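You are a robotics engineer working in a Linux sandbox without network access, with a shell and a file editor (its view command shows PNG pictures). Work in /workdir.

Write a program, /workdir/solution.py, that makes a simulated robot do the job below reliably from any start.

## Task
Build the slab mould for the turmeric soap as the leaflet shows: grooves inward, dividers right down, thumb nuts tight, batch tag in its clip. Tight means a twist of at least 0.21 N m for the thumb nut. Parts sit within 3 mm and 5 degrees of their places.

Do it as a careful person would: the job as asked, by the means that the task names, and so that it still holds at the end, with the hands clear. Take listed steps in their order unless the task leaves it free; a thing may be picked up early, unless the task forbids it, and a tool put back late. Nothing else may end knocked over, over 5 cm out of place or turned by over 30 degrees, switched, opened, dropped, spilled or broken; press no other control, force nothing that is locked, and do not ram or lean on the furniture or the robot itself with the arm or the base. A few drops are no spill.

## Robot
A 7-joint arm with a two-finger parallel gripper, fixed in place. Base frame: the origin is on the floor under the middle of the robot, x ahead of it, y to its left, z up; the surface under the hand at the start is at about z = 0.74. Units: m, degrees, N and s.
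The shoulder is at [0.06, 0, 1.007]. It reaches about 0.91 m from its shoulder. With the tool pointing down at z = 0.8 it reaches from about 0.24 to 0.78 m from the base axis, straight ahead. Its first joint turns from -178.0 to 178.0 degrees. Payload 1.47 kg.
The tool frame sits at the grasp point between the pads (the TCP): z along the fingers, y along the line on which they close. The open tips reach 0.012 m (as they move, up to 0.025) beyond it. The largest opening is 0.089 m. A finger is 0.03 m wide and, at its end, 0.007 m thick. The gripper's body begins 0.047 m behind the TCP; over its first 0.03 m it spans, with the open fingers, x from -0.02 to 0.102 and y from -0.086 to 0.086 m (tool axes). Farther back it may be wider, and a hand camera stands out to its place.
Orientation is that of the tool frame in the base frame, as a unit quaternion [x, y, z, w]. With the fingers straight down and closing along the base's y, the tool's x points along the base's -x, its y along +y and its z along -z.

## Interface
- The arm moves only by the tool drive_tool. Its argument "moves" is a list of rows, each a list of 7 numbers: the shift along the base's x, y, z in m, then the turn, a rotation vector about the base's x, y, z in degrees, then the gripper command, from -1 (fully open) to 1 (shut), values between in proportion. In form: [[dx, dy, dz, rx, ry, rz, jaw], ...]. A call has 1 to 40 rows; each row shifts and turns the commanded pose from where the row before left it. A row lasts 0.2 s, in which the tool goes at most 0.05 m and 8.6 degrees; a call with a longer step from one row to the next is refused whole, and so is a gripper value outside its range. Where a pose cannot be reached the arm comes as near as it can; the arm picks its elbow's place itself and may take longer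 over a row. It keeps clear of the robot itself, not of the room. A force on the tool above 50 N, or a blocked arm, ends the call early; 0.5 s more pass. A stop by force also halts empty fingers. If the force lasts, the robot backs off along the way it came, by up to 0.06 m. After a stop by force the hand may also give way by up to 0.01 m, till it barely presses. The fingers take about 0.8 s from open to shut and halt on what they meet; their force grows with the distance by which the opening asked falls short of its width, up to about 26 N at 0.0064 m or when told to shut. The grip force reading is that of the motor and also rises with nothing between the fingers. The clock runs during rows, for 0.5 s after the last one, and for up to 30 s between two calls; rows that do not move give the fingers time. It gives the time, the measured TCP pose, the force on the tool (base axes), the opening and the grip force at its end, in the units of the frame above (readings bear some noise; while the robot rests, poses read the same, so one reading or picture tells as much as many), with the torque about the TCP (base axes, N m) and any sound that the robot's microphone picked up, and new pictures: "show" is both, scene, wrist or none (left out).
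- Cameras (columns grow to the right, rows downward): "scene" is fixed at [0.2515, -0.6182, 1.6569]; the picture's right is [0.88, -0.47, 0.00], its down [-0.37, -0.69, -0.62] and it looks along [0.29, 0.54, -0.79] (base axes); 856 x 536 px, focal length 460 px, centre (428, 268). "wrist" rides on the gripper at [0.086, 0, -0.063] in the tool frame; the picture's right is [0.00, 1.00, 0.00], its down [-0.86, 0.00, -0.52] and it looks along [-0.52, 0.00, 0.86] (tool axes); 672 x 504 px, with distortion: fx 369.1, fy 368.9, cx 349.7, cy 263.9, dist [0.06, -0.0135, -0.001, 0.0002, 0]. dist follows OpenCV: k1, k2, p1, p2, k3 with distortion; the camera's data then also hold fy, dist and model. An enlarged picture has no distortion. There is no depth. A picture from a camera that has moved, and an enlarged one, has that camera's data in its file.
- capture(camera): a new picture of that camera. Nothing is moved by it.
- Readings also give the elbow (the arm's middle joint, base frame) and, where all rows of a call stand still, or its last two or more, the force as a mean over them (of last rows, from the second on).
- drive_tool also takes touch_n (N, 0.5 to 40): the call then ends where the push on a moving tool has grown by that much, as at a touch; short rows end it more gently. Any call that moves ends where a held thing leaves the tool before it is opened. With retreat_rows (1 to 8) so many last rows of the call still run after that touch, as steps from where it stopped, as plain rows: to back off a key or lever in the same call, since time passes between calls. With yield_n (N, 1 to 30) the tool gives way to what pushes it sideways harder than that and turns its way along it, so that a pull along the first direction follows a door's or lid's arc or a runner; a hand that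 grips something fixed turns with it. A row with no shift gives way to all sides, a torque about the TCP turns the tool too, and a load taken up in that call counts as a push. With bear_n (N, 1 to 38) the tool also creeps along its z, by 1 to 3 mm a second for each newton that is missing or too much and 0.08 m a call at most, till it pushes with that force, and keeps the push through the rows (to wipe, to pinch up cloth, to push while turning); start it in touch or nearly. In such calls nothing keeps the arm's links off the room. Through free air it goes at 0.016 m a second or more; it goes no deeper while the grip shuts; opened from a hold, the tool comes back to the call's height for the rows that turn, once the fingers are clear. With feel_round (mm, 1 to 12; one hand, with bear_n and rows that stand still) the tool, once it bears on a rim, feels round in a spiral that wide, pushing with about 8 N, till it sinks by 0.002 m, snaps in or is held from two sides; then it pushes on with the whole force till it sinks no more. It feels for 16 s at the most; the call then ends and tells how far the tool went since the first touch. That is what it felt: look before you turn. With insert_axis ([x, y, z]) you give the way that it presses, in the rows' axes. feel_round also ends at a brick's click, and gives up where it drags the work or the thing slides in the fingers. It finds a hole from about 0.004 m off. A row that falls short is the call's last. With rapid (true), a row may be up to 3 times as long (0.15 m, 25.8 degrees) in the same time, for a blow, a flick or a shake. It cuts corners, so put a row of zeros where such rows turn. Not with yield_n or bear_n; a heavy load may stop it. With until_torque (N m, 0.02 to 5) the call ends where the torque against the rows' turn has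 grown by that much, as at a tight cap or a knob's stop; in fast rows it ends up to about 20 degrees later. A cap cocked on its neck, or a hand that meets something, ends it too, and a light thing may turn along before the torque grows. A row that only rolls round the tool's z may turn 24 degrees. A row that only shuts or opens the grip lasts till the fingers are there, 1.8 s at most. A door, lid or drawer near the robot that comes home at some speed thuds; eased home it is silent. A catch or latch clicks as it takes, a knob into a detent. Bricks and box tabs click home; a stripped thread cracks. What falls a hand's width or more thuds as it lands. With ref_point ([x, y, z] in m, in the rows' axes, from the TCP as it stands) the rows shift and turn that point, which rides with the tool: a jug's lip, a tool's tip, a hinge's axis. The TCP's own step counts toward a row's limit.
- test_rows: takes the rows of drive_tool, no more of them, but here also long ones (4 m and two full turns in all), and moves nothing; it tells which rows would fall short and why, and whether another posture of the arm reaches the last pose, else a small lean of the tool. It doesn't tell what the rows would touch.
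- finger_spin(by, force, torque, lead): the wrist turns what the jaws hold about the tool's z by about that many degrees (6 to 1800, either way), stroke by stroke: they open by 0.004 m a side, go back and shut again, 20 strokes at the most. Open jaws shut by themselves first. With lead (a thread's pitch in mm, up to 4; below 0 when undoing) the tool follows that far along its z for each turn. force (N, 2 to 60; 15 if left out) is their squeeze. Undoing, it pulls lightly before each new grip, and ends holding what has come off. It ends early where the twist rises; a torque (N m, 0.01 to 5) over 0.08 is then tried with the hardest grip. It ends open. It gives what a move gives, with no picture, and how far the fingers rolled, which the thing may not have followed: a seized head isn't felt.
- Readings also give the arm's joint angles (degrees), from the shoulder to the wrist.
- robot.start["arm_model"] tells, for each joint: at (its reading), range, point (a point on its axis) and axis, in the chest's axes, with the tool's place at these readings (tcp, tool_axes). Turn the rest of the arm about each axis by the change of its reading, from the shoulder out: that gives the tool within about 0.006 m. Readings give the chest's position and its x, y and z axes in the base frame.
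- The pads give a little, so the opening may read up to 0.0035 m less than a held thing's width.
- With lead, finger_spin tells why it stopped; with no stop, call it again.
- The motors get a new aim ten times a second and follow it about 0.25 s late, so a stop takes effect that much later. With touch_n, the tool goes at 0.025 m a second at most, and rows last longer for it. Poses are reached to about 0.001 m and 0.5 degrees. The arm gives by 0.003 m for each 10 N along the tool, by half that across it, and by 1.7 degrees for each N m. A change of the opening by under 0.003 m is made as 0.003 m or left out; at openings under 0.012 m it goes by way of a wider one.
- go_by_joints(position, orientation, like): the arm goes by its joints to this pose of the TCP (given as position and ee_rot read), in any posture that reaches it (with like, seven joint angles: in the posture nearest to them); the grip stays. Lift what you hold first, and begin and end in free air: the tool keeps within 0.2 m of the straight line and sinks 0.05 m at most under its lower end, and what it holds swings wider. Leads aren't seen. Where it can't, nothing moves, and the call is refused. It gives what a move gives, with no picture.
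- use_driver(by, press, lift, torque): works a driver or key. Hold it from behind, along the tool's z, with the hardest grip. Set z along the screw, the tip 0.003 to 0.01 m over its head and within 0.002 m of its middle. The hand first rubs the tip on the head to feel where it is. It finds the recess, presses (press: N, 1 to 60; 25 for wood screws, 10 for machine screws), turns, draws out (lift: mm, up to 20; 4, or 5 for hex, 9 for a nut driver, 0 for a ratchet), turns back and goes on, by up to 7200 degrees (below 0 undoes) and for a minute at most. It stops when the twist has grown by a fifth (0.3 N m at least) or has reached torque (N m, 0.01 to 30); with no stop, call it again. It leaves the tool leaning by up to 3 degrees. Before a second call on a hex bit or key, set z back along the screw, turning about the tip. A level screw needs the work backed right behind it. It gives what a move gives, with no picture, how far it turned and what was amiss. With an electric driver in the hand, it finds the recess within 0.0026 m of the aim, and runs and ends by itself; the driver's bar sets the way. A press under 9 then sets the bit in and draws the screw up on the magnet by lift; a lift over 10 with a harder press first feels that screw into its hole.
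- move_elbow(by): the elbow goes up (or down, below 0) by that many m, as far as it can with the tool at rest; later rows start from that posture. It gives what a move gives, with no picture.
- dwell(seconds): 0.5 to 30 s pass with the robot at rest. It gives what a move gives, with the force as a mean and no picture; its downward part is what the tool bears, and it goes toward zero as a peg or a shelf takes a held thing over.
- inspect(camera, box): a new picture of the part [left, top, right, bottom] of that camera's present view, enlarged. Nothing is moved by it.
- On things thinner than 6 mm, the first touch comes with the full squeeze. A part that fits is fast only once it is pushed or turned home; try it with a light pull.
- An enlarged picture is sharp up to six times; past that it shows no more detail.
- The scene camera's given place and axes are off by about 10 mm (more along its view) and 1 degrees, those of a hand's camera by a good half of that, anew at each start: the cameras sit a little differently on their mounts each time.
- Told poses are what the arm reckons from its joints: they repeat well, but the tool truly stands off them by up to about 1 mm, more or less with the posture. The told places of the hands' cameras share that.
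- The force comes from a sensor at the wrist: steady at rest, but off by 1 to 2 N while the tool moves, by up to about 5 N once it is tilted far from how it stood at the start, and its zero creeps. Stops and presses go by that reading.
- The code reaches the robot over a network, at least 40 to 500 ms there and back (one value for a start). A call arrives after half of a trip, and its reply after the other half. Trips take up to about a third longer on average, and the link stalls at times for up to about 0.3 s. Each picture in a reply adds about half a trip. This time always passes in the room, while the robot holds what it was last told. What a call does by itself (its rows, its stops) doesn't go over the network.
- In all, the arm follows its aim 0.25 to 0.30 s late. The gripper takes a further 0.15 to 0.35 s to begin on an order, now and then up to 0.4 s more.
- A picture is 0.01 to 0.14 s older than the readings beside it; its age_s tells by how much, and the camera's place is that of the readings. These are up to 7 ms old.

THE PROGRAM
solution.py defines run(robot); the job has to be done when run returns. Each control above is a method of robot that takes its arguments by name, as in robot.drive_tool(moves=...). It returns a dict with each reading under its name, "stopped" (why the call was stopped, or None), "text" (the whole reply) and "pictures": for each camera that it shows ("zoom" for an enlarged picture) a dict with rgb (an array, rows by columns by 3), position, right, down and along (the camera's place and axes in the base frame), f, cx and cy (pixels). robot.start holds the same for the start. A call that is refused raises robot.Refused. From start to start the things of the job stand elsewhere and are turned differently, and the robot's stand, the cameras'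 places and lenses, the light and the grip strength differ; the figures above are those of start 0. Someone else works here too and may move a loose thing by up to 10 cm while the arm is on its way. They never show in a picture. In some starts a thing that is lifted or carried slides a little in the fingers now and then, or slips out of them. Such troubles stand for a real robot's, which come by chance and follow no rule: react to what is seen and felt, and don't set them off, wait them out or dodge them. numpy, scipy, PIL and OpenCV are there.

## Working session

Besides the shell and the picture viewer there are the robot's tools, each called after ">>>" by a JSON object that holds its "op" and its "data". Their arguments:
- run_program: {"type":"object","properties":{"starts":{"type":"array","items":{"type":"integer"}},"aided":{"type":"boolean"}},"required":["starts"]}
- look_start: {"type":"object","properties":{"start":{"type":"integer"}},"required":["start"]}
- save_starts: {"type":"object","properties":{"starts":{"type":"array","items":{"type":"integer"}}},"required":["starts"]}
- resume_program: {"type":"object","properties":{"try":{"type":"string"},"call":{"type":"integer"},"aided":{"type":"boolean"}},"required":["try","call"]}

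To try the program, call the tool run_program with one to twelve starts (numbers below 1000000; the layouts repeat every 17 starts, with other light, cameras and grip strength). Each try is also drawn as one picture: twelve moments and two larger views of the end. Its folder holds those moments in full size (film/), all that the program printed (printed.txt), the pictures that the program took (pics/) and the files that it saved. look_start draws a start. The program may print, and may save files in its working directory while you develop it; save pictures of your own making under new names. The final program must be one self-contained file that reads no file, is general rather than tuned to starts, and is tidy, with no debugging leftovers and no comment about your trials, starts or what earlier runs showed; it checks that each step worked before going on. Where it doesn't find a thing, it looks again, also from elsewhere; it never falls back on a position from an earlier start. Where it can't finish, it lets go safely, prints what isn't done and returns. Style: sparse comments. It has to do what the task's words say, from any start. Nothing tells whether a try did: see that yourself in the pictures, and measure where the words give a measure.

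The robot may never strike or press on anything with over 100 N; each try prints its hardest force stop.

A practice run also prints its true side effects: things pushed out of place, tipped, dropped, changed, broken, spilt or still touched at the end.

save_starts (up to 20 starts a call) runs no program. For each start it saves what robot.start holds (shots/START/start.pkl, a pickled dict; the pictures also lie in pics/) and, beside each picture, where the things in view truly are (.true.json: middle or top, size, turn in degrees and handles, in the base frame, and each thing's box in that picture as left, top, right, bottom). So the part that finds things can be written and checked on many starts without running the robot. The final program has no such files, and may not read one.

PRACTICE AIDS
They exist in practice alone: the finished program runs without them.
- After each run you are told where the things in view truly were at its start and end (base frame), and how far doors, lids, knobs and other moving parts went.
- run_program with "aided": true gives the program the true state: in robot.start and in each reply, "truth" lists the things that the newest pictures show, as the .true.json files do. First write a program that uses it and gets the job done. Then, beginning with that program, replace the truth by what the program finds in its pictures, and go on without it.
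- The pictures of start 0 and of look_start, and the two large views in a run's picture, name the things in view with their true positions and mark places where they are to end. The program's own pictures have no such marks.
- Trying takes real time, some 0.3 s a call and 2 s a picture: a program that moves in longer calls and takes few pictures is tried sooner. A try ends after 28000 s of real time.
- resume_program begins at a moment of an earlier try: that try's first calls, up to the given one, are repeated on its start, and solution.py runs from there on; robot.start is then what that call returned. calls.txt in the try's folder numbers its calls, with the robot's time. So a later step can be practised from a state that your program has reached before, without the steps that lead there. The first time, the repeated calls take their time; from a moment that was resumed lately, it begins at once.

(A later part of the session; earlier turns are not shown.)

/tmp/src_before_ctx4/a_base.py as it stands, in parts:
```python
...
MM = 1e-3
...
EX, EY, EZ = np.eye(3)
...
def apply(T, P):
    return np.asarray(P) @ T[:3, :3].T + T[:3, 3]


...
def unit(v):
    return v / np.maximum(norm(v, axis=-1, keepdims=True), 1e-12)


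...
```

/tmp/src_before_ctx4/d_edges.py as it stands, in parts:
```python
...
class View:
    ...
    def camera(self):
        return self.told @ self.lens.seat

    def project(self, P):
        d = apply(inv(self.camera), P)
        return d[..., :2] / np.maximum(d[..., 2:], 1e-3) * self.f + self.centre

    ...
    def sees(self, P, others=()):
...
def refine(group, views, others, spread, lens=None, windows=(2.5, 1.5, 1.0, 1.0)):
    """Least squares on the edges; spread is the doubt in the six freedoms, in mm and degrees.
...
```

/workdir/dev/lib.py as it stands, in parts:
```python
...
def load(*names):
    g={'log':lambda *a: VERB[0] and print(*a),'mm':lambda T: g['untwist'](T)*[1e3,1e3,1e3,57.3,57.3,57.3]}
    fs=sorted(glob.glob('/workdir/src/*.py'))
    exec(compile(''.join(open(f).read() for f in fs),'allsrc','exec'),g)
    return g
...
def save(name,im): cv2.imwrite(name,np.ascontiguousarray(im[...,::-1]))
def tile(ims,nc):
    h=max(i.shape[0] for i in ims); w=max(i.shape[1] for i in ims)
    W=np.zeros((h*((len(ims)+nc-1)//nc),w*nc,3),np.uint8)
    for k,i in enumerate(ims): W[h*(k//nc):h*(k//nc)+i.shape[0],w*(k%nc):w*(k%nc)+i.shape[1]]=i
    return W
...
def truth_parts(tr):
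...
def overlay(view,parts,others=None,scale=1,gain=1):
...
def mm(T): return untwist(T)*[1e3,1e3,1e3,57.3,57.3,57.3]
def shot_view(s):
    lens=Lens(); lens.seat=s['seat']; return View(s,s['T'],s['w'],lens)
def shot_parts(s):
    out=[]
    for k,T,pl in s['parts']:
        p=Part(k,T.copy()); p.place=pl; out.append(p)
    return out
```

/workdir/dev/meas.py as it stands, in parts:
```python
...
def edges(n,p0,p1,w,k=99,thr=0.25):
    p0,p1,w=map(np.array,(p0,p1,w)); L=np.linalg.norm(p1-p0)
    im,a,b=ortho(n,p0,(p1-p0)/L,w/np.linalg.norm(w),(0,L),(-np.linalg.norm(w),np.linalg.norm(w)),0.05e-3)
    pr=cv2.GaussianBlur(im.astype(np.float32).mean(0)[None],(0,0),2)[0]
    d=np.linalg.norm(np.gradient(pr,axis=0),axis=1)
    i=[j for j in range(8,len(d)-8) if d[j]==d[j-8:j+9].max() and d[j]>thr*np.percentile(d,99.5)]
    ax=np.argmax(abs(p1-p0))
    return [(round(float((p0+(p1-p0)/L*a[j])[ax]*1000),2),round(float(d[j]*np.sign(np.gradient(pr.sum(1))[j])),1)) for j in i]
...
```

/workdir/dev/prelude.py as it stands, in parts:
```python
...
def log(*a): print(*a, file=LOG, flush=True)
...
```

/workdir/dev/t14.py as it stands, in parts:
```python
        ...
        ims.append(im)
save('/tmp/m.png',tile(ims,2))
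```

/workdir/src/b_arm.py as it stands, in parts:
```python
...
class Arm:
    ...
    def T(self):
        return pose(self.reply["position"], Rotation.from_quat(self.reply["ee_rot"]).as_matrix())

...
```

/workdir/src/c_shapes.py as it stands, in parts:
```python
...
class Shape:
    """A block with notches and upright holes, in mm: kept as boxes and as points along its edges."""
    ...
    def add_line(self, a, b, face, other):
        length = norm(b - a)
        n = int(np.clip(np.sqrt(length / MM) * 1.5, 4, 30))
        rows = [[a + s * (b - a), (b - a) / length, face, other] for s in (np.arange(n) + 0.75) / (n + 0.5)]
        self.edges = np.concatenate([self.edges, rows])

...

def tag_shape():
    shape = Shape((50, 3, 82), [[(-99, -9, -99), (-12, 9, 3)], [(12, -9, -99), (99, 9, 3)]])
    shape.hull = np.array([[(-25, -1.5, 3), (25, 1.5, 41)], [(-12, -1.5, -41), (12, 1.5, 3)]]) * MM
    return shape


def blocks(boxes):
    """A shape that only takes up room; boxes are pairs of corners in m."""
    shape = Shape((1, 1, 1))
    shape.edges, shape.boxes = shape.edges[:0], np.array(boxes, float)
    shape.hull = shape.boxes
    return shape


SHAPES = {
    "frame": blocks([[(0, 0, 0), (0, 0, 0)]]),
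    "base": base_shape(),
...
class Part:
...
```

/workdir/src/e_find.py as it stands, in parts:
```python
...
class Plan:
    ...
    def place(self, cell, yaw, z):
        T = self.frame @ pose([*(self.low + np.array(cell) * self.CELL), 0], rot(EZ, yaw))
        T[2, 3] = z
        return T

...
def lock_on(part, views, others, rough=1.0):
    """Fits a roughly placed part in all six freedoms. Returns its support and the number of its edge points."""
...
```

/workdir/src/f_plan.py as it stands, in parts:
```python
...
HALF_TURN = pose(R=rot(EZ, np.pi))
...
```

```bash
cd /workdir && for d in runs/017*; do echo $d $(ls $d/pics | wc -l); stat -c '%y %n' $d/solution.py $d/log.txt $d/shots.pkl $d/film.png $d/pics/$(ls $d/pics | head -1) | cut -c12-19,36-; done; grep -h refused runs/017_start13/log.txt | cut -c1-250; sed -n '/^# batch/,$p' runs/017_start1/log.txt | head -50
```

```text
runs/017_start1 664
03:34:36 runs/017_start1/solution.py
04:45:15 runs/017_start1/log.txt
04:45:15 runs/017_start1/shots.pkl
00:00:00 runs/017_start1/film.png
00:00:00 runs/017_start1/pics/000_scene.json
runs/017_start13 272
03:34:37 runs/017_start13/solution.py
04:21:43 runs/017_start13/log.txt
04:21:43 runs/017_start13/shots.pkl
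00:00:00 runs/017_start13/film.png
00:00:00 runs/017_start13/pics/000_scene.json
runs/017_start4 262
03:34:37 runs/017_start4/solution.py
04:21:15 runs/017_start4/log.txt
04:21:15 runs/017_start4/shots.pkl
00:00:00 runs/017_start4/film.png
00:00:00 runs/017_start4/pics/000_scene.json
runs/017_start8 688
03:34:36 runs/017_start8/solution.py
04:54:07 runs/017_start8/log.txt
04:54:08 runs/017_start8/shots.pkl
00:00:00 runs/017_start8/film.png
00:00:00 runs/017_start8/pics/000_scene.json
   refused it found no way there; nothing moved
   refused it found no way there; nothing moved
   refused it found no way there; nothing moved
   refused it found no way there; nothing moved
# batch tag [ 423.  -135.1   28.7] [ -0.3  -2.6 100. ] cost 0.00 G [ 0.   0.  37.8] z [   0.   -0. -100.] 1990s
   [155 locate 1997s]
   locate 0.70 78 [ 4.5  0.1  0.   0.   0.  -0. ]
   gripped 2.8 short 0.0
   [156 pick 2004s]
   in hand [74.8] 0.75 [ 4.2  0.   0.1  0.   0.1 -0. ]
   [157 hover 2017s]
   in hand [72.9 68.5 51.3 52.  48.2] 0.73 [ 0.3 -0.2  0.2  0.   0.2  0. ]
   mould 0.92 837 [ 0.5 -0.1  0.3 -0.  -0.  -0. ]
   lower [ 0.3 -0.2  0.6 -0.  -0.2  0.1]
   lower [ 0.3 -0.4 -0.1 -0.  -0.2  0.1]
   lower [ 0.4 -0.2  0.3 -0.  -0.2  0.1]
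   load -0.0 0.01
   [158 height_left 2024s]
   in hand [71.6 71.4 49.3 54.3 47.3] 0.72 [ 0.2  0.2  0.   0.   0.  -0. ]
   left 8.1
      stop: stopped in row 5: the force on the tool changed by as much as was asked; the commanded pos
   left -0.5
   [159 overview 2037s]
   mould 0.93 2026 [-0.3  0.3 -0.4  0.   0.   0. ]
   [160 confirm 2042s]
   register 0.93 2020 [-0.  0. -0.  0.  0. -0.]
   register 0.92 1667 [ 0.1 -0.1 -0.1  0.  -0.  -0. ]
   check 0.34 61 [-2.1 -0.8  1.9  0.1 -0.4 -0. ]
   recheck 0.63 [-5.7 -0.4 34.2 -4.5  1.3 12.8]
   NOT IN PLACE
# batch tag [   5.7 -109.9   74.1] [-3.1 -7.7 99.7] cost 0.00 G [ 0.   0.  37.8] z [   0.   -0. -100.] 2042s
   [161 locate 2046s]
   locate 0.47 68 [-2.4 -6.  -0.6  0.   0.  -0.5]
   gripped 0.0 short 0.0
SURPRISE the fingers missed the batch tag
   [162 overview 2063s]
   mould 0.93 2020 [ 0.1 -0.1 -0.1  0.  -0.  -0. ]
   [163 survey 2067s]
   [164 survey 2073s]
   [165 survey 2079s]
   [166 survey 2084s]
   [167 survey 2087s]
   [168 survey 2097s]
   [169 survey 2103s]
   [170 survey 2107s]
   [171 survey 2111s]
   [172 study 2117s]
   [173 study 2123s]
   [174 study 2128s]
   [175 study 2134s]
   [176 study 2140s]
   [177 study 2144s]
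   [178 study 2158s]
   [179 study 2164s]
```

```bash
cd /workdir && awk '/^# cross/{n++} n==2' runs/017_start8/log.txt | head -90
```

```text
# cross divider [-69.6  -1.   46.1] [-7.6 -2.2 99.7] cost 0.00 G [ 0.   0.  13.8] z [   0.   -0. -100.] 547s
   [66 locate 551s]
   locate 0.84 86 [ 5.9 -4.   0.4 -0.2 -0.1  3.1]
   gripped 4.1 short 0.0
   [67 pick 559s]
   in hand [82.3] 0.82 [-4.  -0.   0.5 -0.  -0.   0.1]
   [68 hover 568s]
   in hand [78.7 73.8 72.8 44.9 46.1] 0.79 [-0.   0.3  0.  -0.   0.   0. ]
   mould 0.86 848 [-0.2 -0.2 -1.4  0.   0.  -0. ]
   lower [ 0.  -0.1 -0.2 -0.   0.1 -0.4]
   lower [ 0.4 -0.2  0.8 -0.   0.1 -0.4]
   lower [-0.2  0.7  0.1 -0.   0.1  0.2]
   load -0.2 0.04
   [69 height_left 575s]
   in hand [80.7 73.5 76.4 39.2 36. ] 0.81 [ 0.   0.1  0.1 -0.   0.   0. ]
   left 44.3
      stop: stopped in row 8: the force on the tool changed by as much as was asked; the commanded pos
   left 23.5
   [70 height_left 577s]
   in hand [53.8 77.  70.1 44.4 31.8] 0.83 [ 0.1 -0.4 -0.1  0.  -3.4  0. ]
   left 28.5
      stop: stopped in row 4: the force on the tool changed by as much as was asked; the commanded pos
   left 22.7
   [71 height_left 584s]
   in hand [74.  76.9 63.8 57.6 40.6] 0.83 [-0.   0.2 -1.3 -0.  -2.  -0. ]
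   left 23.6
      stop: stopped in row 3: the force on the tool changed by as much as was asked; the commanded pos
   left 21.4
   [72 height_left 590s]
   in hand [82.7 77.1 70.9 64.2 40.2] 0.83 [-0.  0.  0. -0.  0. -0.]
   left 21.6
      stop: stopped in row 3: the force on the tool changed by as much as was asked; the commanded pos
   left 21.1
   [73 height_left 595s]
   in hand [79.6 77.8 72.2 43.2 39.3] 0.80 [-0.  0. -0. -0. -0.  0.]
   left 21.5
   left 21.5
   BACK OUT
   [74 hover 608s]
   in hand [82.2 79.  74.6 48.8 48. ] 0.82 [ 0.1 -0.1 -0.1 -0.  -0.  -0. ]
   mould 0.83 911 [-0.4 -0.2 -0.3  0.  -0.   0.1]
   lower [ 0.2 -0.3  0.1 -0.3 -0.  -0.3]
   lower [ 0.5 -0.2  0.2 -0.3 -0.  -0.3]
   lower [ 0.4  0.1  0.2 -0.3 -0.1  0.3]
   load 0.3 0.03
   [75 height_left 615s]
   in hand [81.3 80.8 72.4 44.1 37. ] 0.81 [ 0.  -0.1 -0.1 -0.  -0.  -0. ]
   left 44.3
      stop: stopped in row 8: the force on the tool changed by as much as was asked; the commanded pos
   left 21.2
   [76 height_left 618s]
   in hand [84.  73.3 73.8 60.5 39.6] 0.84 [-0.   0.2  0.  -0.   0.  -0. ]
   left 21.5
      stop: stopped in row 3: the force on the tool changed by as much as was asked; the commanded pos
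   left 21.4
   [77 height_left 623s]
   in hand [87.5 78.  67.7 42.6 40.6] 0.88 [ 0.  -0.1  0.   0.   0.  -0. ]
   left 21.7
      stop: stopped in row 4: the force on the tool changed by as much as was asked; the commanded pos
   left 21.0
   [78 height_left 628s]
   in hand [83.8 75.5 67.5 59.6 41.8] 0.84 [-0.   0.  -0.  -0.  -0.  -0.1]
   left 21.6
      stop: stopped in row 3: the force on the tool changed by as much as was asked; the commanded pos
   left 21.3
   [79 height_left 633s]
   in hand [81.7 70.5 67.1 42.1 42.7] 0.82 [-0.  -0.1  0.   0.  -0.   0.1]
   left 21.5
   left 21.6
   BACK OUT
   [80 hover 645s]
   in hand [79.9 81.4 68.8 63.2 45.5] 0.87 [-5.4  0.1  0.  -0.  -3.1  0. ]
   mould 0.76 907 [-0.2 -0.  -0.  -0.  -0.   0.1]
   [81 hover 650s]
   in hand [85.5 77.1 78.1 48.  47.9] 0.86 [ 0.1  0.  -0.5 -0.  -0.  -0. ]
   mould 0.76 926 [ 0.1 -0.2  0.1 -0.  -0.   0. ]
   CANNOT WORK
   lower [ 0.5  0.3 -0.5  0.1  0.2 -0.1]
   lower [ 0.3  0.1 -0.2  0.1  0.2 -0.1]
   lower [ 0.2  0.  -0.6 -0.1 -0.2  0. ]
   load 0.1 0.06
   [82 height_left 657s]
   in hand [83.7 80.6 64.5 45.1 37.9] 0.84 [ 0.  -0.3  0.1 -0.   0.  -0. ]
   left 43.8
      stop: stopped in row 8: the force on the tool changed by as much as was asked; the commanded pos
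   left 21.8
   [83 height_left 660s]
   in hand [82.1 79.3 75.  59.5 39.2] 0.82 [-0.   0.1  0.  -0.   0.   0. ]
   left 22.0
      stop: stopped in row 4: the force on the tool changed by as much as was asked; the commanded pos
```

```bash
cd /workdir && cat > dev/crop.py <<'EOF'
"""crop.py RUN kind|x,y,z half scale idx[o].. : crops round a part (last of its kind in mould) or a base-frame point"""
from lib import *
run=sys.argv[1]; S=pickle.load(open('runs/'+run+'/shots.pkl','rb')); half=int(sys.argv[3]); sc=int(sys.argv[4]); ims=[]
for a in sys.argv[5:]:
    s=S[int(a.rstrip('o'))]; v=shot_view(s); ps=shot_parts(s)
    if s['held']: ps.append(Part(s['held'][0],s['T']@inv(s['held'][1])))
    if ',' in sys.argv[2]: p=apply(ps[0].T,np.array(eval(sys.argv[2]))*1e-3)
    else: p=[q for q in ps if q.kind==sys.argv[2]][-1].p
    im=overlay(v,ps if a.endswith('o') else [],scale=sc); u,w=(np.clip(v.project(p),half,v.size-half)*sc).astype(int); h=half*sc
    im=im[w-h:w+h,u-h:u+h].copy(); cv2.putText(im,a+' '+s['name'],(5,15),0,.5,(255,0,255)); ims.append(im)
save('/tmp/m.png',tile(ims,min(len(ims),max(1,1400//(2*half*sc)))))
EOF
python dev/crop.py 017_start1 "batch tag" 75 3 155o 156o 157o 159o 160o 160
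```

```text
(no output)
```

View /tmp/m.png

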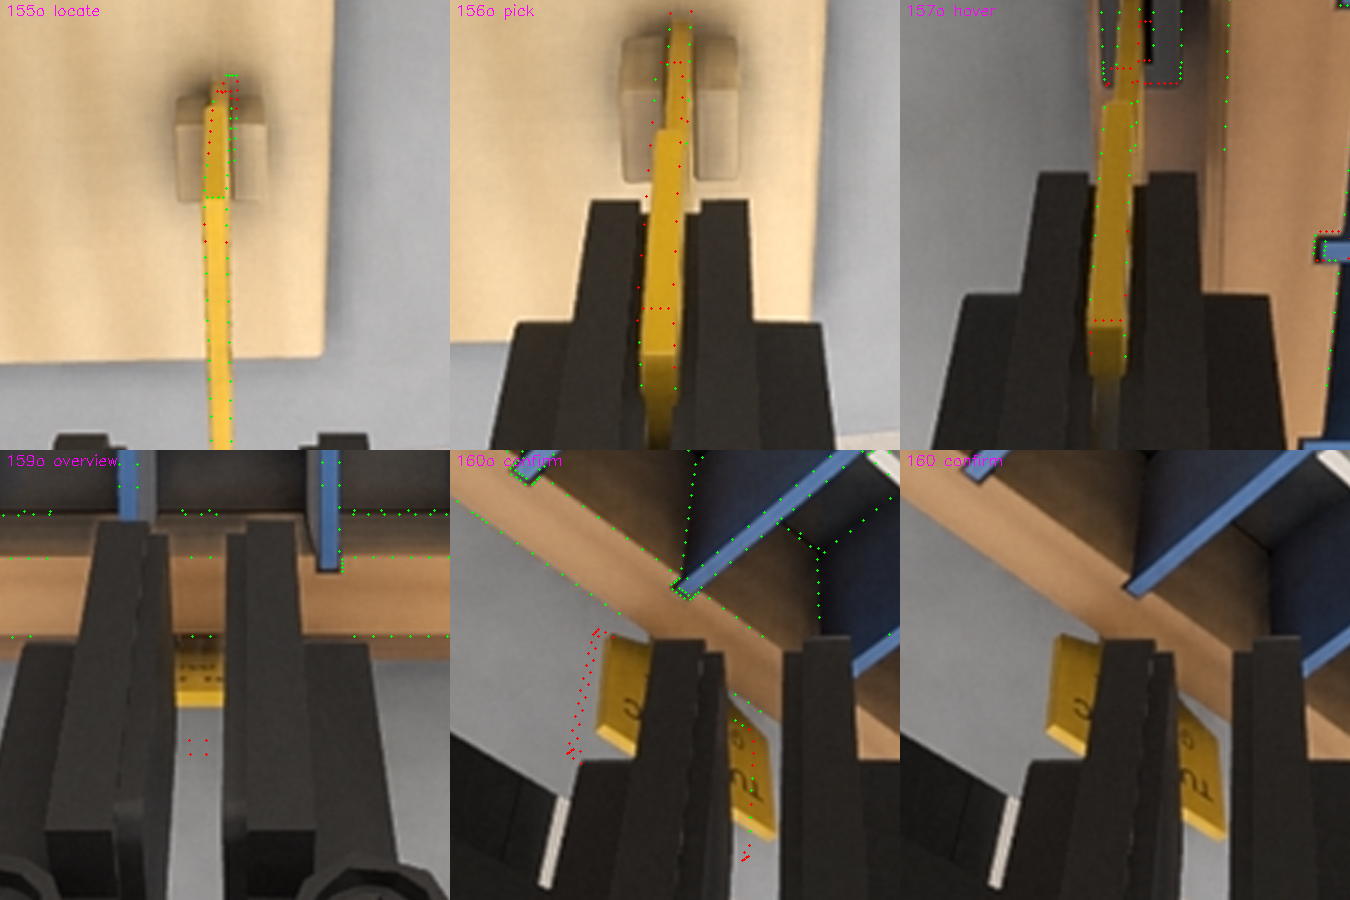

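```bash
cd /workdir && cat > /tmp/a.py <<'EOF'
import sys; sys.path.insert(0,'/workdir/dev')
from lib import *
for run in ('017_start1','017_start4','017_start13'):
    S=pickle.load(open('runs/'+run+'/shots.pkl','rb')); last=None
    for i,s in enumerate(S):
        t=[t for t in s['truth'] or [] if t['name']=='batch tag']; b=[t for t in s['truth'] or [] if t['name']=='mould base']
        if t and b and i>100:
            ps=truth_parts(t+b); B=ps[1].T
            if B[:2,1]@B[:2,3]<0: B=B@HALF_TURN
            r=(tuple(np.round(apply(inv(B),ps[0].p)*1e3,1)),t[0].get('tilt'),t[0].get('size'))
            if r!=last: print(run,i,s['name'],r, t[0]['yaw'],b[0]['yaw'])
            last=r
    print(t)
EOF
python /tmp/a.py; for r in 4 13; do sed -n '/^# batch/,$p' runs/017_start$r/log.txt | grep -v '^   \[' ; done
```

```text
017_start1 101 height_left ((np.float64(421.0), np.float64(-137.0), np.float64(29.0)), 0, [0.05, 0.003, 0.082]) -7.0 -90.0
017_start1 118 hover ((np.float64(422.0), np.float64(-137.0), np.float64(29.0)), 0, [0.05, 0.003, 0.082]) -7.0 -90.0
017_start1 143 overview ((np.float64(421.0), np.float64(-137.0), np.float64(29.0)), 0, [0.05, 0.003, 0.082]) -7.0 -90.0
017_start1 148 overview ((np.float64(422.0), np.float64(-136.0), np.float64(29.0)), 0, [0.05, 0.003, 0.082]) -7.0 -90.0
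017_start1 153 overview ((np.float64(422.0), np.float64(-137.0), np.float64(29.0)), 0, [0.05, 0.003, 0.082]) -7.0 -90.0
017_start1 156 pick ((np.float64(422.0), np.float64(-137.0), np.float64(29.0)), 1, [0.05, 0.003, 0.082]) -7.0 -90.0
017_start1 157 hover ((np.float64(-0.0), np.float64(-111.0), np.float64(72.0)), 0, [0.05, 0.003, 0.082]) 90.0 -90.0
017_start1 158 height_left ((np.float64(-0.0), np.float64(-110.0), np.float64(49.0)), 0, [0.05, 0.003, 0.082]) 90.0 -90.0
017_start1 159 overview ((np.float64(-0.0), np.float64(-106.0), np.float64(41.0)), 7, [0.05, 0.003, 0.082]) 90.0 -90.0
[{'name': 'batch tag', 'centre': [0.405, 0.103, 0.801], 'size': [0.05, 0.003, 0.082], 'yaw': 90.0, 'tilt': 7, 'foot_top_z': [0.76, 0.842]}]
017_start4 101 confirm ((np.float64(434.5), np.float64(-74.4), np.float64(29.0)), 0, [0.05, 0.003, 0.082]) -2.0 -93.0
017_start4 105 overview ((np.float64(433.5), np.float64(-74.4), np.float64(29.0)), 0, [0.05, 0.003, 0.082]) -2.0 -93.0
017_start4 115 overview ((np.float64(434.5), np.float64(-74.4), np.float64(29.0)), 0, [0.05, 0.003, 0.082]) -2.0 -93.0
017_start4 123 pick ((np.float64(434.5), np.float64(-74.4), np.float64(29.0)), 1, [0.05, 0.003, 0.082]) -2.0 -93.0
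017_start4 124 hover ((np.float64(-0.3), np.float64(-109.2), np.float64(71.0)), 0, [0.05, 0.003, 0.082]) 87.0 -93.0
017_start4 125 height_left ((np.float64(-0.2), np.float64(-110.2), np.float64(47.0)), 1, [0.05, 0.003, 0.082]) 87.0 -93.0
017_start4 126 overview ((np.float64(-0.2), np.float64(-110.2), np.float64(41.0)), 0, [0.05, 0.003, 0.082]) 87.0 -93.0
[{'name': 'batch tag', 'centre': [0.468, 0.003, 0.801], 'size': [0.05, 0.003, 0.082], 'yaw': 87.0, 'tilt': 0, 'foot_top_z': [0.76, 0.842]}]
017_start13 101 hover ((np.float64(441.5), np.float64(-116.3), np.float64(29.0)), 0, [0.05, 0.003, 0.082]) 3.0 -87.0
017_start13 119 overview ((np.float64(441.6), np.float64(-115.3), np.float64(29.0)), 0, [0.05, 0.003, 0.082]) 3.0 -87.0
017_start13 129 hover ((np.float64(0.3), np.float64(-109.2), np.float64(68.0)), 0, [0.05, 0.003, 0.082]) 93.0 -87.0
017_start13 130 height_left ((np.float64(0.2), np.float64(-110.2), np.float64(48.0)), 0, [0.05, 0.003, 0.082]) 93.0 -87.0
017_start13 131 overview ((np.float64(0.3), np.float64(-109.2), np.float64(41.0)), 0, [0.05, 0.003, 0.082]) 93.0 -87.0
[{'name': 'batch tag', 'centre': [0.382, 0.151, 0.801], 'size': [0.05, 0.003, 0.082], 'yaw': 93.0, 'tilt': 0, 'foot_top_z': [0.76, 0.842]}]
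# batch tag [434.6 -76.3  28.3] [  0.9  -1.4 100. ] cost 0.00 G [ 0.   0.  37.8] z [   0.   -0. -100.] 1789s
   locate 0.82 79 [-1.  -0.   0.1  0.  -0.   0. ]
   gripped 2.9 short 0.0
   in hand [77.3] 0.77 [ 0.1  0.2 -0.  -0.  -0.2 -0.1]
   in hand [76.1 78.2 65.  49.  45.9] 0.84 [ 0.3 -0.2  0.7  0.  -1.2  0. ]
   mould 0.91 741 [ 0.2  0.1  0.2 -0.   0.  -0.1]
   lower [-0.5 -0.   0.3  0.1  0.1  0.3]
   lower [-0.1  0.3  0.2  0.1  0.1  0.3]
   lower [-0.2  0.3 -0.1  0.3  0.1 -0.2]
   load 0.0 -0.04
   in hand [75.3 66.3 55.9 48.6 45.2] 0.75 [0.2 0.  0.1 0.  0.  0. ]
   left 7.6
      stop: stopped in row 5: the force on the tool changed by as much as was asked; the commanded pos
   left 1.3
   mould 0.94 2080 [-0.1  0.  -0.   0.  -0.   0.1]
   register 0.94 2076 [ 0.  0. -0.  0. -0. -0.]
   register 0.94 1563 [ 0.5  0.1 -0.1 -0.1  0.1 -0.1]
   check 0.69 56 [ 0.2  0.4 -0.  -0.   0.1  0. ]
   recheck 0.76 [-0.9  1.7 -0.2  1.6  1.1  1.2]
   mould 0.94 2078 [ 0.2  0.  -0.3  0.   0.   0. ]
DONE 1847s
# batch tag [ 443.8 -119.2   29.4] [  0.2  -0.6 100. ] cost 0.00 G [ 0.   0.  37.8] z [   0.   -0. -100.] 1770s
   locate 0.75 79 [ 1.9  2.3  0.   0.  -0.   0.7]
   gripped 2.8 short 0.0
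   in hand [89.1] 0.89 [ 2.3 -0.1  0.1 -0.   0.1 -0. ]
   in hand [79.8 82.8 81.8 64.5 73.8] 0.89 [ 0.4  0.3 -3.8  0.   0.4 -0. ]
   mould 0.90 802 [ 0.1  0.2 -0.2 -0.  -0.  -0. ]
   lower [ 0.2 -0.1  0.4 -0.3 -0.3 -0. ]
   lower [-0.1 -0.1 -0.3 -0.1  0.2 -0. ]
   lower [ 0.   0.1 -0.1 -0.1  0.2 -0. ]
   load 0.2 0.03
   in hand [88.8 83.5 69.7 71.9 66.8] 0.89 [ 0.  -0.1  0.1 -0.   0.   0. ]
   left 7.8
      stop: stopped in row 5: the force on the tool changed by as much as was asked; the commanded pos
   left 0.4
   mould 0.93 2068 [-0.  -0.2  0.3  0.  -0.   0. ]
   register 0.94 2061 [ 0.  0. -0.  0. -0. -0.]
   register 0.93 1627 [ 0.1  0.2 -0.4 -0.1  0.1 -0.1]
   check 0.66 49 [-0.3 -0.6 -0.2  0.1 -0.1  0. ]
   recheck 0.72 [-1.2  0.7  0.2  2.3  1.1  0.9]
   mould 0.94 2069 [-0. -0.  0.  0. -0. -0.]
DONE 1827s
```

```bash
cd /workdir && cat > /tmp/a.py <<'EOF'
import sys; sys.path.insert(0,'/workdir/dev')
from lib import *
run=sys.argv[1]
S=pickle.load(open('runs/'+run+'/shots.pkl','rb'))
for i in map(int,sys.argv[2:]):
    s=S[i]; v=shot_view(s); ps=shot_parts(s); B=ps[0].T; M=[p for p in ps if p.place is not None]
    print(i,s['name'])
    for p in M:
        a=mm(inv(B)@p.T@inv(p.place)); q=Part(p.kind,p.T); r=refine([q],[v],[o for o in ps if o is not p],[1,1,0,0,0,.4])
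        ends=lambda T:(apply(inv(B)@T,p.shape.half*[[-1,0,0],[1,0,0]])-apply(p.place,p.shape.half*[[-1,0,0],[1,0,0]]))[:,:2].ravel()*1e3
        print('  ',p.kind,np.round(p.place[:2,3]*1e3),ends(p.T),ends(q.T),'%.2f %d'%r)
EOF
python /tmp/a.py 017_start8 64 74; python dev/crop.py 017_start8 "-66,0,40" 230 1 64o 74o 76
```

```text
64 overview
   long wall [ 0. 88.] [ 0.79 -0.16  0.79  0.12] [0.53 0.7  0.53 1.23] 0.89 408
   long wall [  0. -88.] [0.44 0.22 0.44 0.47] [ 0.67 -0.38  0.67 -0.61] 0.86 369
   short wall [114.   0.] [0.13 0.55 0.63 0.55] [1.48 1.13 1.46 1.13] 0.90 162
   short wall [-114.    0.] [0.41 0.83 0.43 0.83] [-0.4  -0.93 -0.35 -0.93] 0.90 159
   long divider [  0. -27.] [0.19 0.93 0.19 1.15] [ 1.21  0.87  1.22 -0.81] 0.81 190
   long divider [ 0. 27.] [-0.11  1.22 -0.11  1.63] [ 1.21  0.74  1.22 -1.35] 0.89 258
   cross divider [-66.   0.] [0.44 0.17 0.78 0.17] [ 0.37 -0.86 -0.3  -0.86] 0.36 130
74 hover
   long wall [ 0. 88.] [ 0.29 -0.05  0.29  0.36] [0.28 0.08 0.28 0.49] 0.78 97
   long wall [  0. -88.] [ 0.36  0.17  0.36 -0.01] [0.05 0.66 0.05 0.45] 0.77 266
   short wall [114.   0.] [0.31 0.62 0.32 0.62] [0.31 0.62 0.32 0.62] 0.00 0
   short wall [-114.    0.] [ 0.54 -0.53  0.55 -0.53] [ 0.19 -0.78  0.36 -0.78] 0.91 138
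   long divider [  0. -27.] [ 0.99  1.01  1.   -0.69] [ 0.35  0.84  0.36 -0.46] 0.79 219
   long divider [ 0. 27.] [ 0.85  0.42  0.85 -1.41] [ 0.29  0.07  0.3  -1.62] 0.76 225
```

View /tmp/m.png

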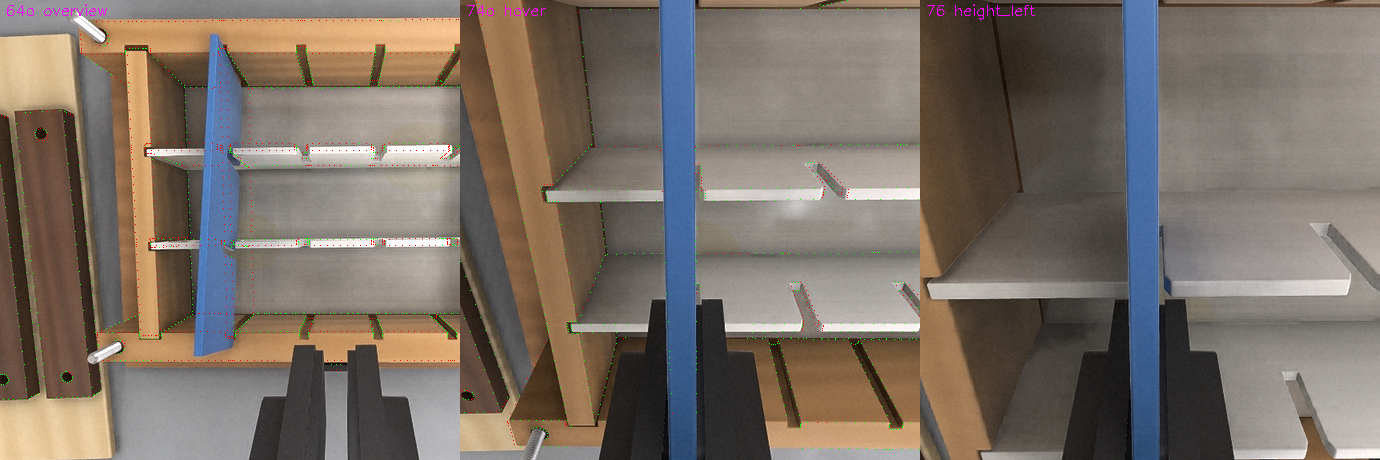

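```bash
cd /workdir && cat > dev/seg.sh <<'EOF'
#!/bin/bash
# seg.sh RUN n [m]: compact log of the n-th..m-th '#' sections
awk -v a=$2 -v b=${3:-$2} '/^#/{n++} n>=a&&n<=b' /workdir/runs/$1/log.txt | grep -v -E "stop: stopped in row|register|guess" | sed -E 's/^ +//; s/ +/ /g; s/\[ /[/g; s/in hand \[[^]]*\]/hand/; s/\[([0-9]+) [a-z_]+ [0-9]+s\]/<\1>/; s/-0\. /0 /g; s/0\. /0 /g; s/-?0\. ?\]/0]/g' | awk '{printf "%s%s",(/^#|^Trace|^File|Error|SURP|BACK/?"\n":" |"),$0}'; echo
EOF
chmod +x dev/seg.sh; dev/seg.sh 017_start4 2 3; grep -h -E "felt|spin" runs/017_start{4,13}/log.txt | cut -c1-200 | head -24
```

```text
# rearrange long wall [(array([-528.8, 4. , -10.6]), array([0.2, 100 , 1.9]))] |shelves 8 |<25> |locate 0.98 326 [0.6 -0.3 0.4 0 0.1 0 ] |gripped 49.9 short 0.0 |<26> |hand 0.92 [-0.5 0.1 0 0 -0.1 0.3] |<27> |<28> |<29> |left at 0.89 [0.2 -0.1 0.5 0 -179.9 -0.7]
# long wall [-53.7 -19.2 34.2] [-24.5 97. 0.6] cost 0.25 G [0 0 25.8] z [0 0 -100] 251s |<30> |locate 0.94 280 [0.4 -0.1 -0.1 0 0 0.1] |gripped 18.0 short 0.0 |<31> |hand 0.54 [0.7 0.1 -4.9 0 0.3 -0.3] |<32> |hand 0.64 [-0.1 0 3. 0 -2.5 0.2] |mould 0.89 318 [-0.7 -0.7 -0.5 0 0 0.2] |lower [0.7 -0.2 0.3 0.1 -0.1 0.1] |lower [0.4 0.3 -0.2 0.1 -0.1 0.1] |lower [0.5 0.5 6.2 -0.1 -0.2 0.2] |load 2.3 0.03 |<33> |hand 0.63 [0.2 0.2 0 0 0 0 ] |left 73.8 |load 8.1 -0.06 |load 9.0 -0.23 |load 11.0 -0.20
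BACK OUT |<34> |hand 0.64 [-0.4 0 0.3 0 0 0.1] |mould 0.90 325 [-0.1 0.2 0 0 0 0 ] |lower [-0.2 0 0.4 -0.1 -0.1 -0.2] |lower [-0.2 0.3 -0.2 -0.1 -0.1 -0.2] |lower [-0.5 1.5 6. 0.1 -0.1 -0.1] |load 1.9 0.04 |<35> |hand 0.64 [0.4 0.1 0.1 0 0 0 ] |left 73.4 |load 7.5 -0.05 |load 9.0 -0.14 |load 10.8 -0.19
BACK OUT |<36> |hand 0.94 [5.6 -0.2 0.5 0 0.1 0 ] |mould 0.88 352 [0 -0.1 0 0 0 0 ] |lower [0.1 0.3 -0.3 0.2 -0.1 0 ] |lower [0 -0.9 0.5 0.2 -0.1 0 ] |lower [-0.5 0 -0.4 0.1 -0.1 -0.2] |load -0.2 0.01 |<37> |hand 0.95 [-0.1 -0.1 0.3 0 0 0.1] |left 67.2 |left 0.2 |<38> |mould 0.89 1002 [0.3 0.5 0.6 0 0 -0.1] |<39> |check 0.95 682 [0.2 -0.5 -0.1 -0.2 0.1 -0.1]
   spin ; fingers rolled: 1090.0; strokes: 7 z 851.0
   spin ; fingers rolled: 900.0; strokes: 6 z 848.6
   spin ; fingers rolled: 182.0; strokes: 4; stopped: the twist at the wrist rose to the torque asked for z 849.9
   spin ; fingers rolled: 1.0; strokes: 2; stopped: the twist at the wrist rose to the torque asked for z 851.1
   spin ; fingers rolled: 1060.0; strokes: 7 z 851.9
   spin ; fingers rolled: 900.0; strokes: 6 z 848.5
   spin ; fingers rolled: 183.0; strokes: 4; stopped: the twist at the wrist rose to the torque asked for z 850.4
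   spin ; fingers rolled: 1.0; strokes: 2; stopped: the twist at the wrist rose to the torque asked for z 851.4
   felt 
   spin ; fingers rolled: 1070.0; strokes: 7 z 852.6
   spin ; fingers rolled: 900.0; strokes: 6 z 848.2
   spin ; fingers rolled: 220.0; strokes: 4; stopped: the twist at the wrist rose to the torque asked for z 849.5
   spin ; fingers rolled: 1.0; strokes: 2; stopped: the twist at the wrist rose to the torque asked for z 850.7
   felt 
   spin ; fingers rolled: 1040.0; strokes: 7 z 856.4
   spin ; fingers rolled: 890.0; strokes: 6 z 848.6
   spin ; fingers rolled: 239.0; strokes: 4; stopped: the twist at the wrist rose to the torque asked for z 849.6
   spin ; fingers rolled: 1.0; strokes: 2; stopped: the twist at the wrist rose to the torque asked for z 851.7
   felt 
   spin ; fingers rolled: 1060.0; strokes: 7 z 851.6
   spin ; fingers rolled: 900.0; strokes: 6 z 849.1
   spin ; fingers rolled: 182.0; strokes: 5; stopped: the twist at the wrist rose to the torque asked for z 851.0
   spin ; fingers rolled: 1.0; strokes: 2; stopped: the twist at the wrist rose to the torque asked for z 851.2
   spin ; fingers rolled: 1060.0; strokes: 7 z 853.2
```

```bash
cd /workdir && cat > /tmp/a.py <<'EOF'
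import sys; sys.path.insert(0,'/workdir/dev')
from lib import *
ims=[]
for run in ('017_start1','017_start4'):
    S=pickle.load(open('runs/'+run+'/shots.pkl','rb'))
    tag=[p for p in shot_parts(S[25]) if p.kind=='batch tag'][0]; best={}
    for i,s in enumerate(S[:120]):
        v=shot_view(s); P=apply(tag.T,[[0,0,.025]])
        if not v.sees(P)[0]: continue
        d=apply(inv(tag.T),v.camera[:3,3])-[0,0,.025]; q=abs(d[1])/norm(d)**3; k=np.sign(d[1])
        u=v.project(P)[0]
        if q>best.get(k,(0,))[0] and min(*u,*(v.size-u))>20: best[k]=(q,i,u)
    for k,(q,i,u) in best.items():
        u=np.clip(u,45,np.array([672,504])-45).astype(int); im=cv2.resize(S[i]['rgb'][u[1]-45:u[1]+45,u[0]-45:u[0]+45],None,fx=4,fy=4,interpolation=cv2.INTER_CUBIC)
        cv2.putText(im,'%s %d side %d'%(run,i,k),(5,15),0,.5,(255,0,255)); ims.append(im)
save('/tmp/m.png',tile(ims,4))
EOF
python /tmp/a.py; ls pics | head; ls dev/old | head -20
```

```text
leaf.png
m.png
m2.png
sc0.png
sc12.png
sc16.png
sc4.png
sc8.png
job0.py
```

View /tmp/m.png

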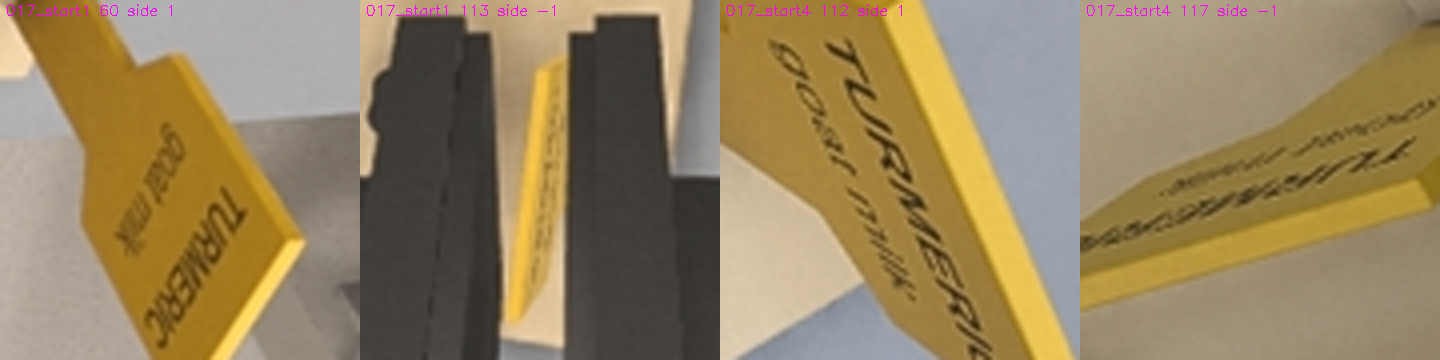

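```bash
cd /workdir && python - <<'EOF'
def sub(path, old, new):
    s = open(path).read(); assert s.count(old) == 1, (path, old, s.count(old)); open(path, 'w').write(s.replace(old, new))
s = open('src/c_shapes.py').read()
i, j = s.index('def tag_shape():'), s.index('def blocks(boxes):')
s = s[:i] + '''def tag_shape():
    shape = Shape((50, 3, 82), rounding=0.3)
    shape.edges = shape.edges[:0]
    half = np.array([(12, 0, -41), (12, 0, 3), (25, 0, 9), (25, 0, 41)]) * MM
    outline, y = np.vstack([half, half[::-1] * [-1, 1, 1]]), 0.0015 * EY
    for before, a, b in zip(np.roll(outline, 1, 0), outline, np.roll(outline, -1, 0)):
        rim = np.cross(EY, unit(b - a))
        shape.add_line(a + y, b + y, EY, rim)
        shape.add_line(a - y, b - y, -EY, rim)
        if rim @ (before - a) < 0:
            shape.add_line(a - y, a + y, np.cross(EY, unit(a - before)), rim)
    shape.boxes = shape.hull = np.array([[(-25, -1.5, 9), (25, 1.5, 41)], [(-12, -1.5, -41), (12, 1.5, 9)]]) * MM
    return shape


''' + s[j:]
open('src/c_shapes.py', 'w').write(s)
EOF
cat > /tmp/a.py <<'EOF'
import sys; sys.path.insert(0,'/workdir/dev')
from lib import *
ims=[]
for run,idx in (('017_start1',(60,155,156)),('017_start4',(112,117,123))):
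    S=pickle.load(open('runs/'+run+'/shots.pkl','rb'))
    for i in idx:
        s=S[i]; v=shot_view(s); ps=truth_parts([t for t in s['truth'] if t['name']=='batch tag'] or [t for t in S[idx[1]]['truth'] if t['name']=='batch tag']); tag=ps[0]
        r=lock_on(tag,[v],[],0.3); print(run,i,r,mm(inv(tag.true)@tag.T))
        im=overlay(v,[tag],scale=2); u=(np.clip(v.project(tag.p+.01*EZ),110,v.size-110)*2).astype(int); ims.append(im[u[1]-220:u[1]+220,u[0]-220:u[0]+220])
save('/tmp/m.png',tile(ims,3))
EOF
python /tmp/a.py
```

```text
017_start1 60 (np.float64(0.9220672625427809), 90) [-1.59 -0.31 -1.24 -0.28  0.39 -0.25]
017_start1 155 (np.float64(0.9048951359285882), 65) [ 0.83  0.13  0.11 -0.12 -0.53 -0.41]
017_start1 156 (np.float64(0.9078655606611706), 45) [ 2.54  0.09  4.67 -0.8   2.02 -0.66]
017_start4 112 (np.float64(0.8897559238520368), 103) [ 0.45 -0.31 -0.68 -0.18 -0.05 -0.12]
017_start4 117 (np.float64(0.9320809158514289), 102) [ 1.71  0.86 -0.6  -0.14 -0.6   0.02]
017_start4 123 (np.float64(0.9117316563591157), 48) [ 0.52  0.04  0.63 -0.55  0.12  0.26]
```

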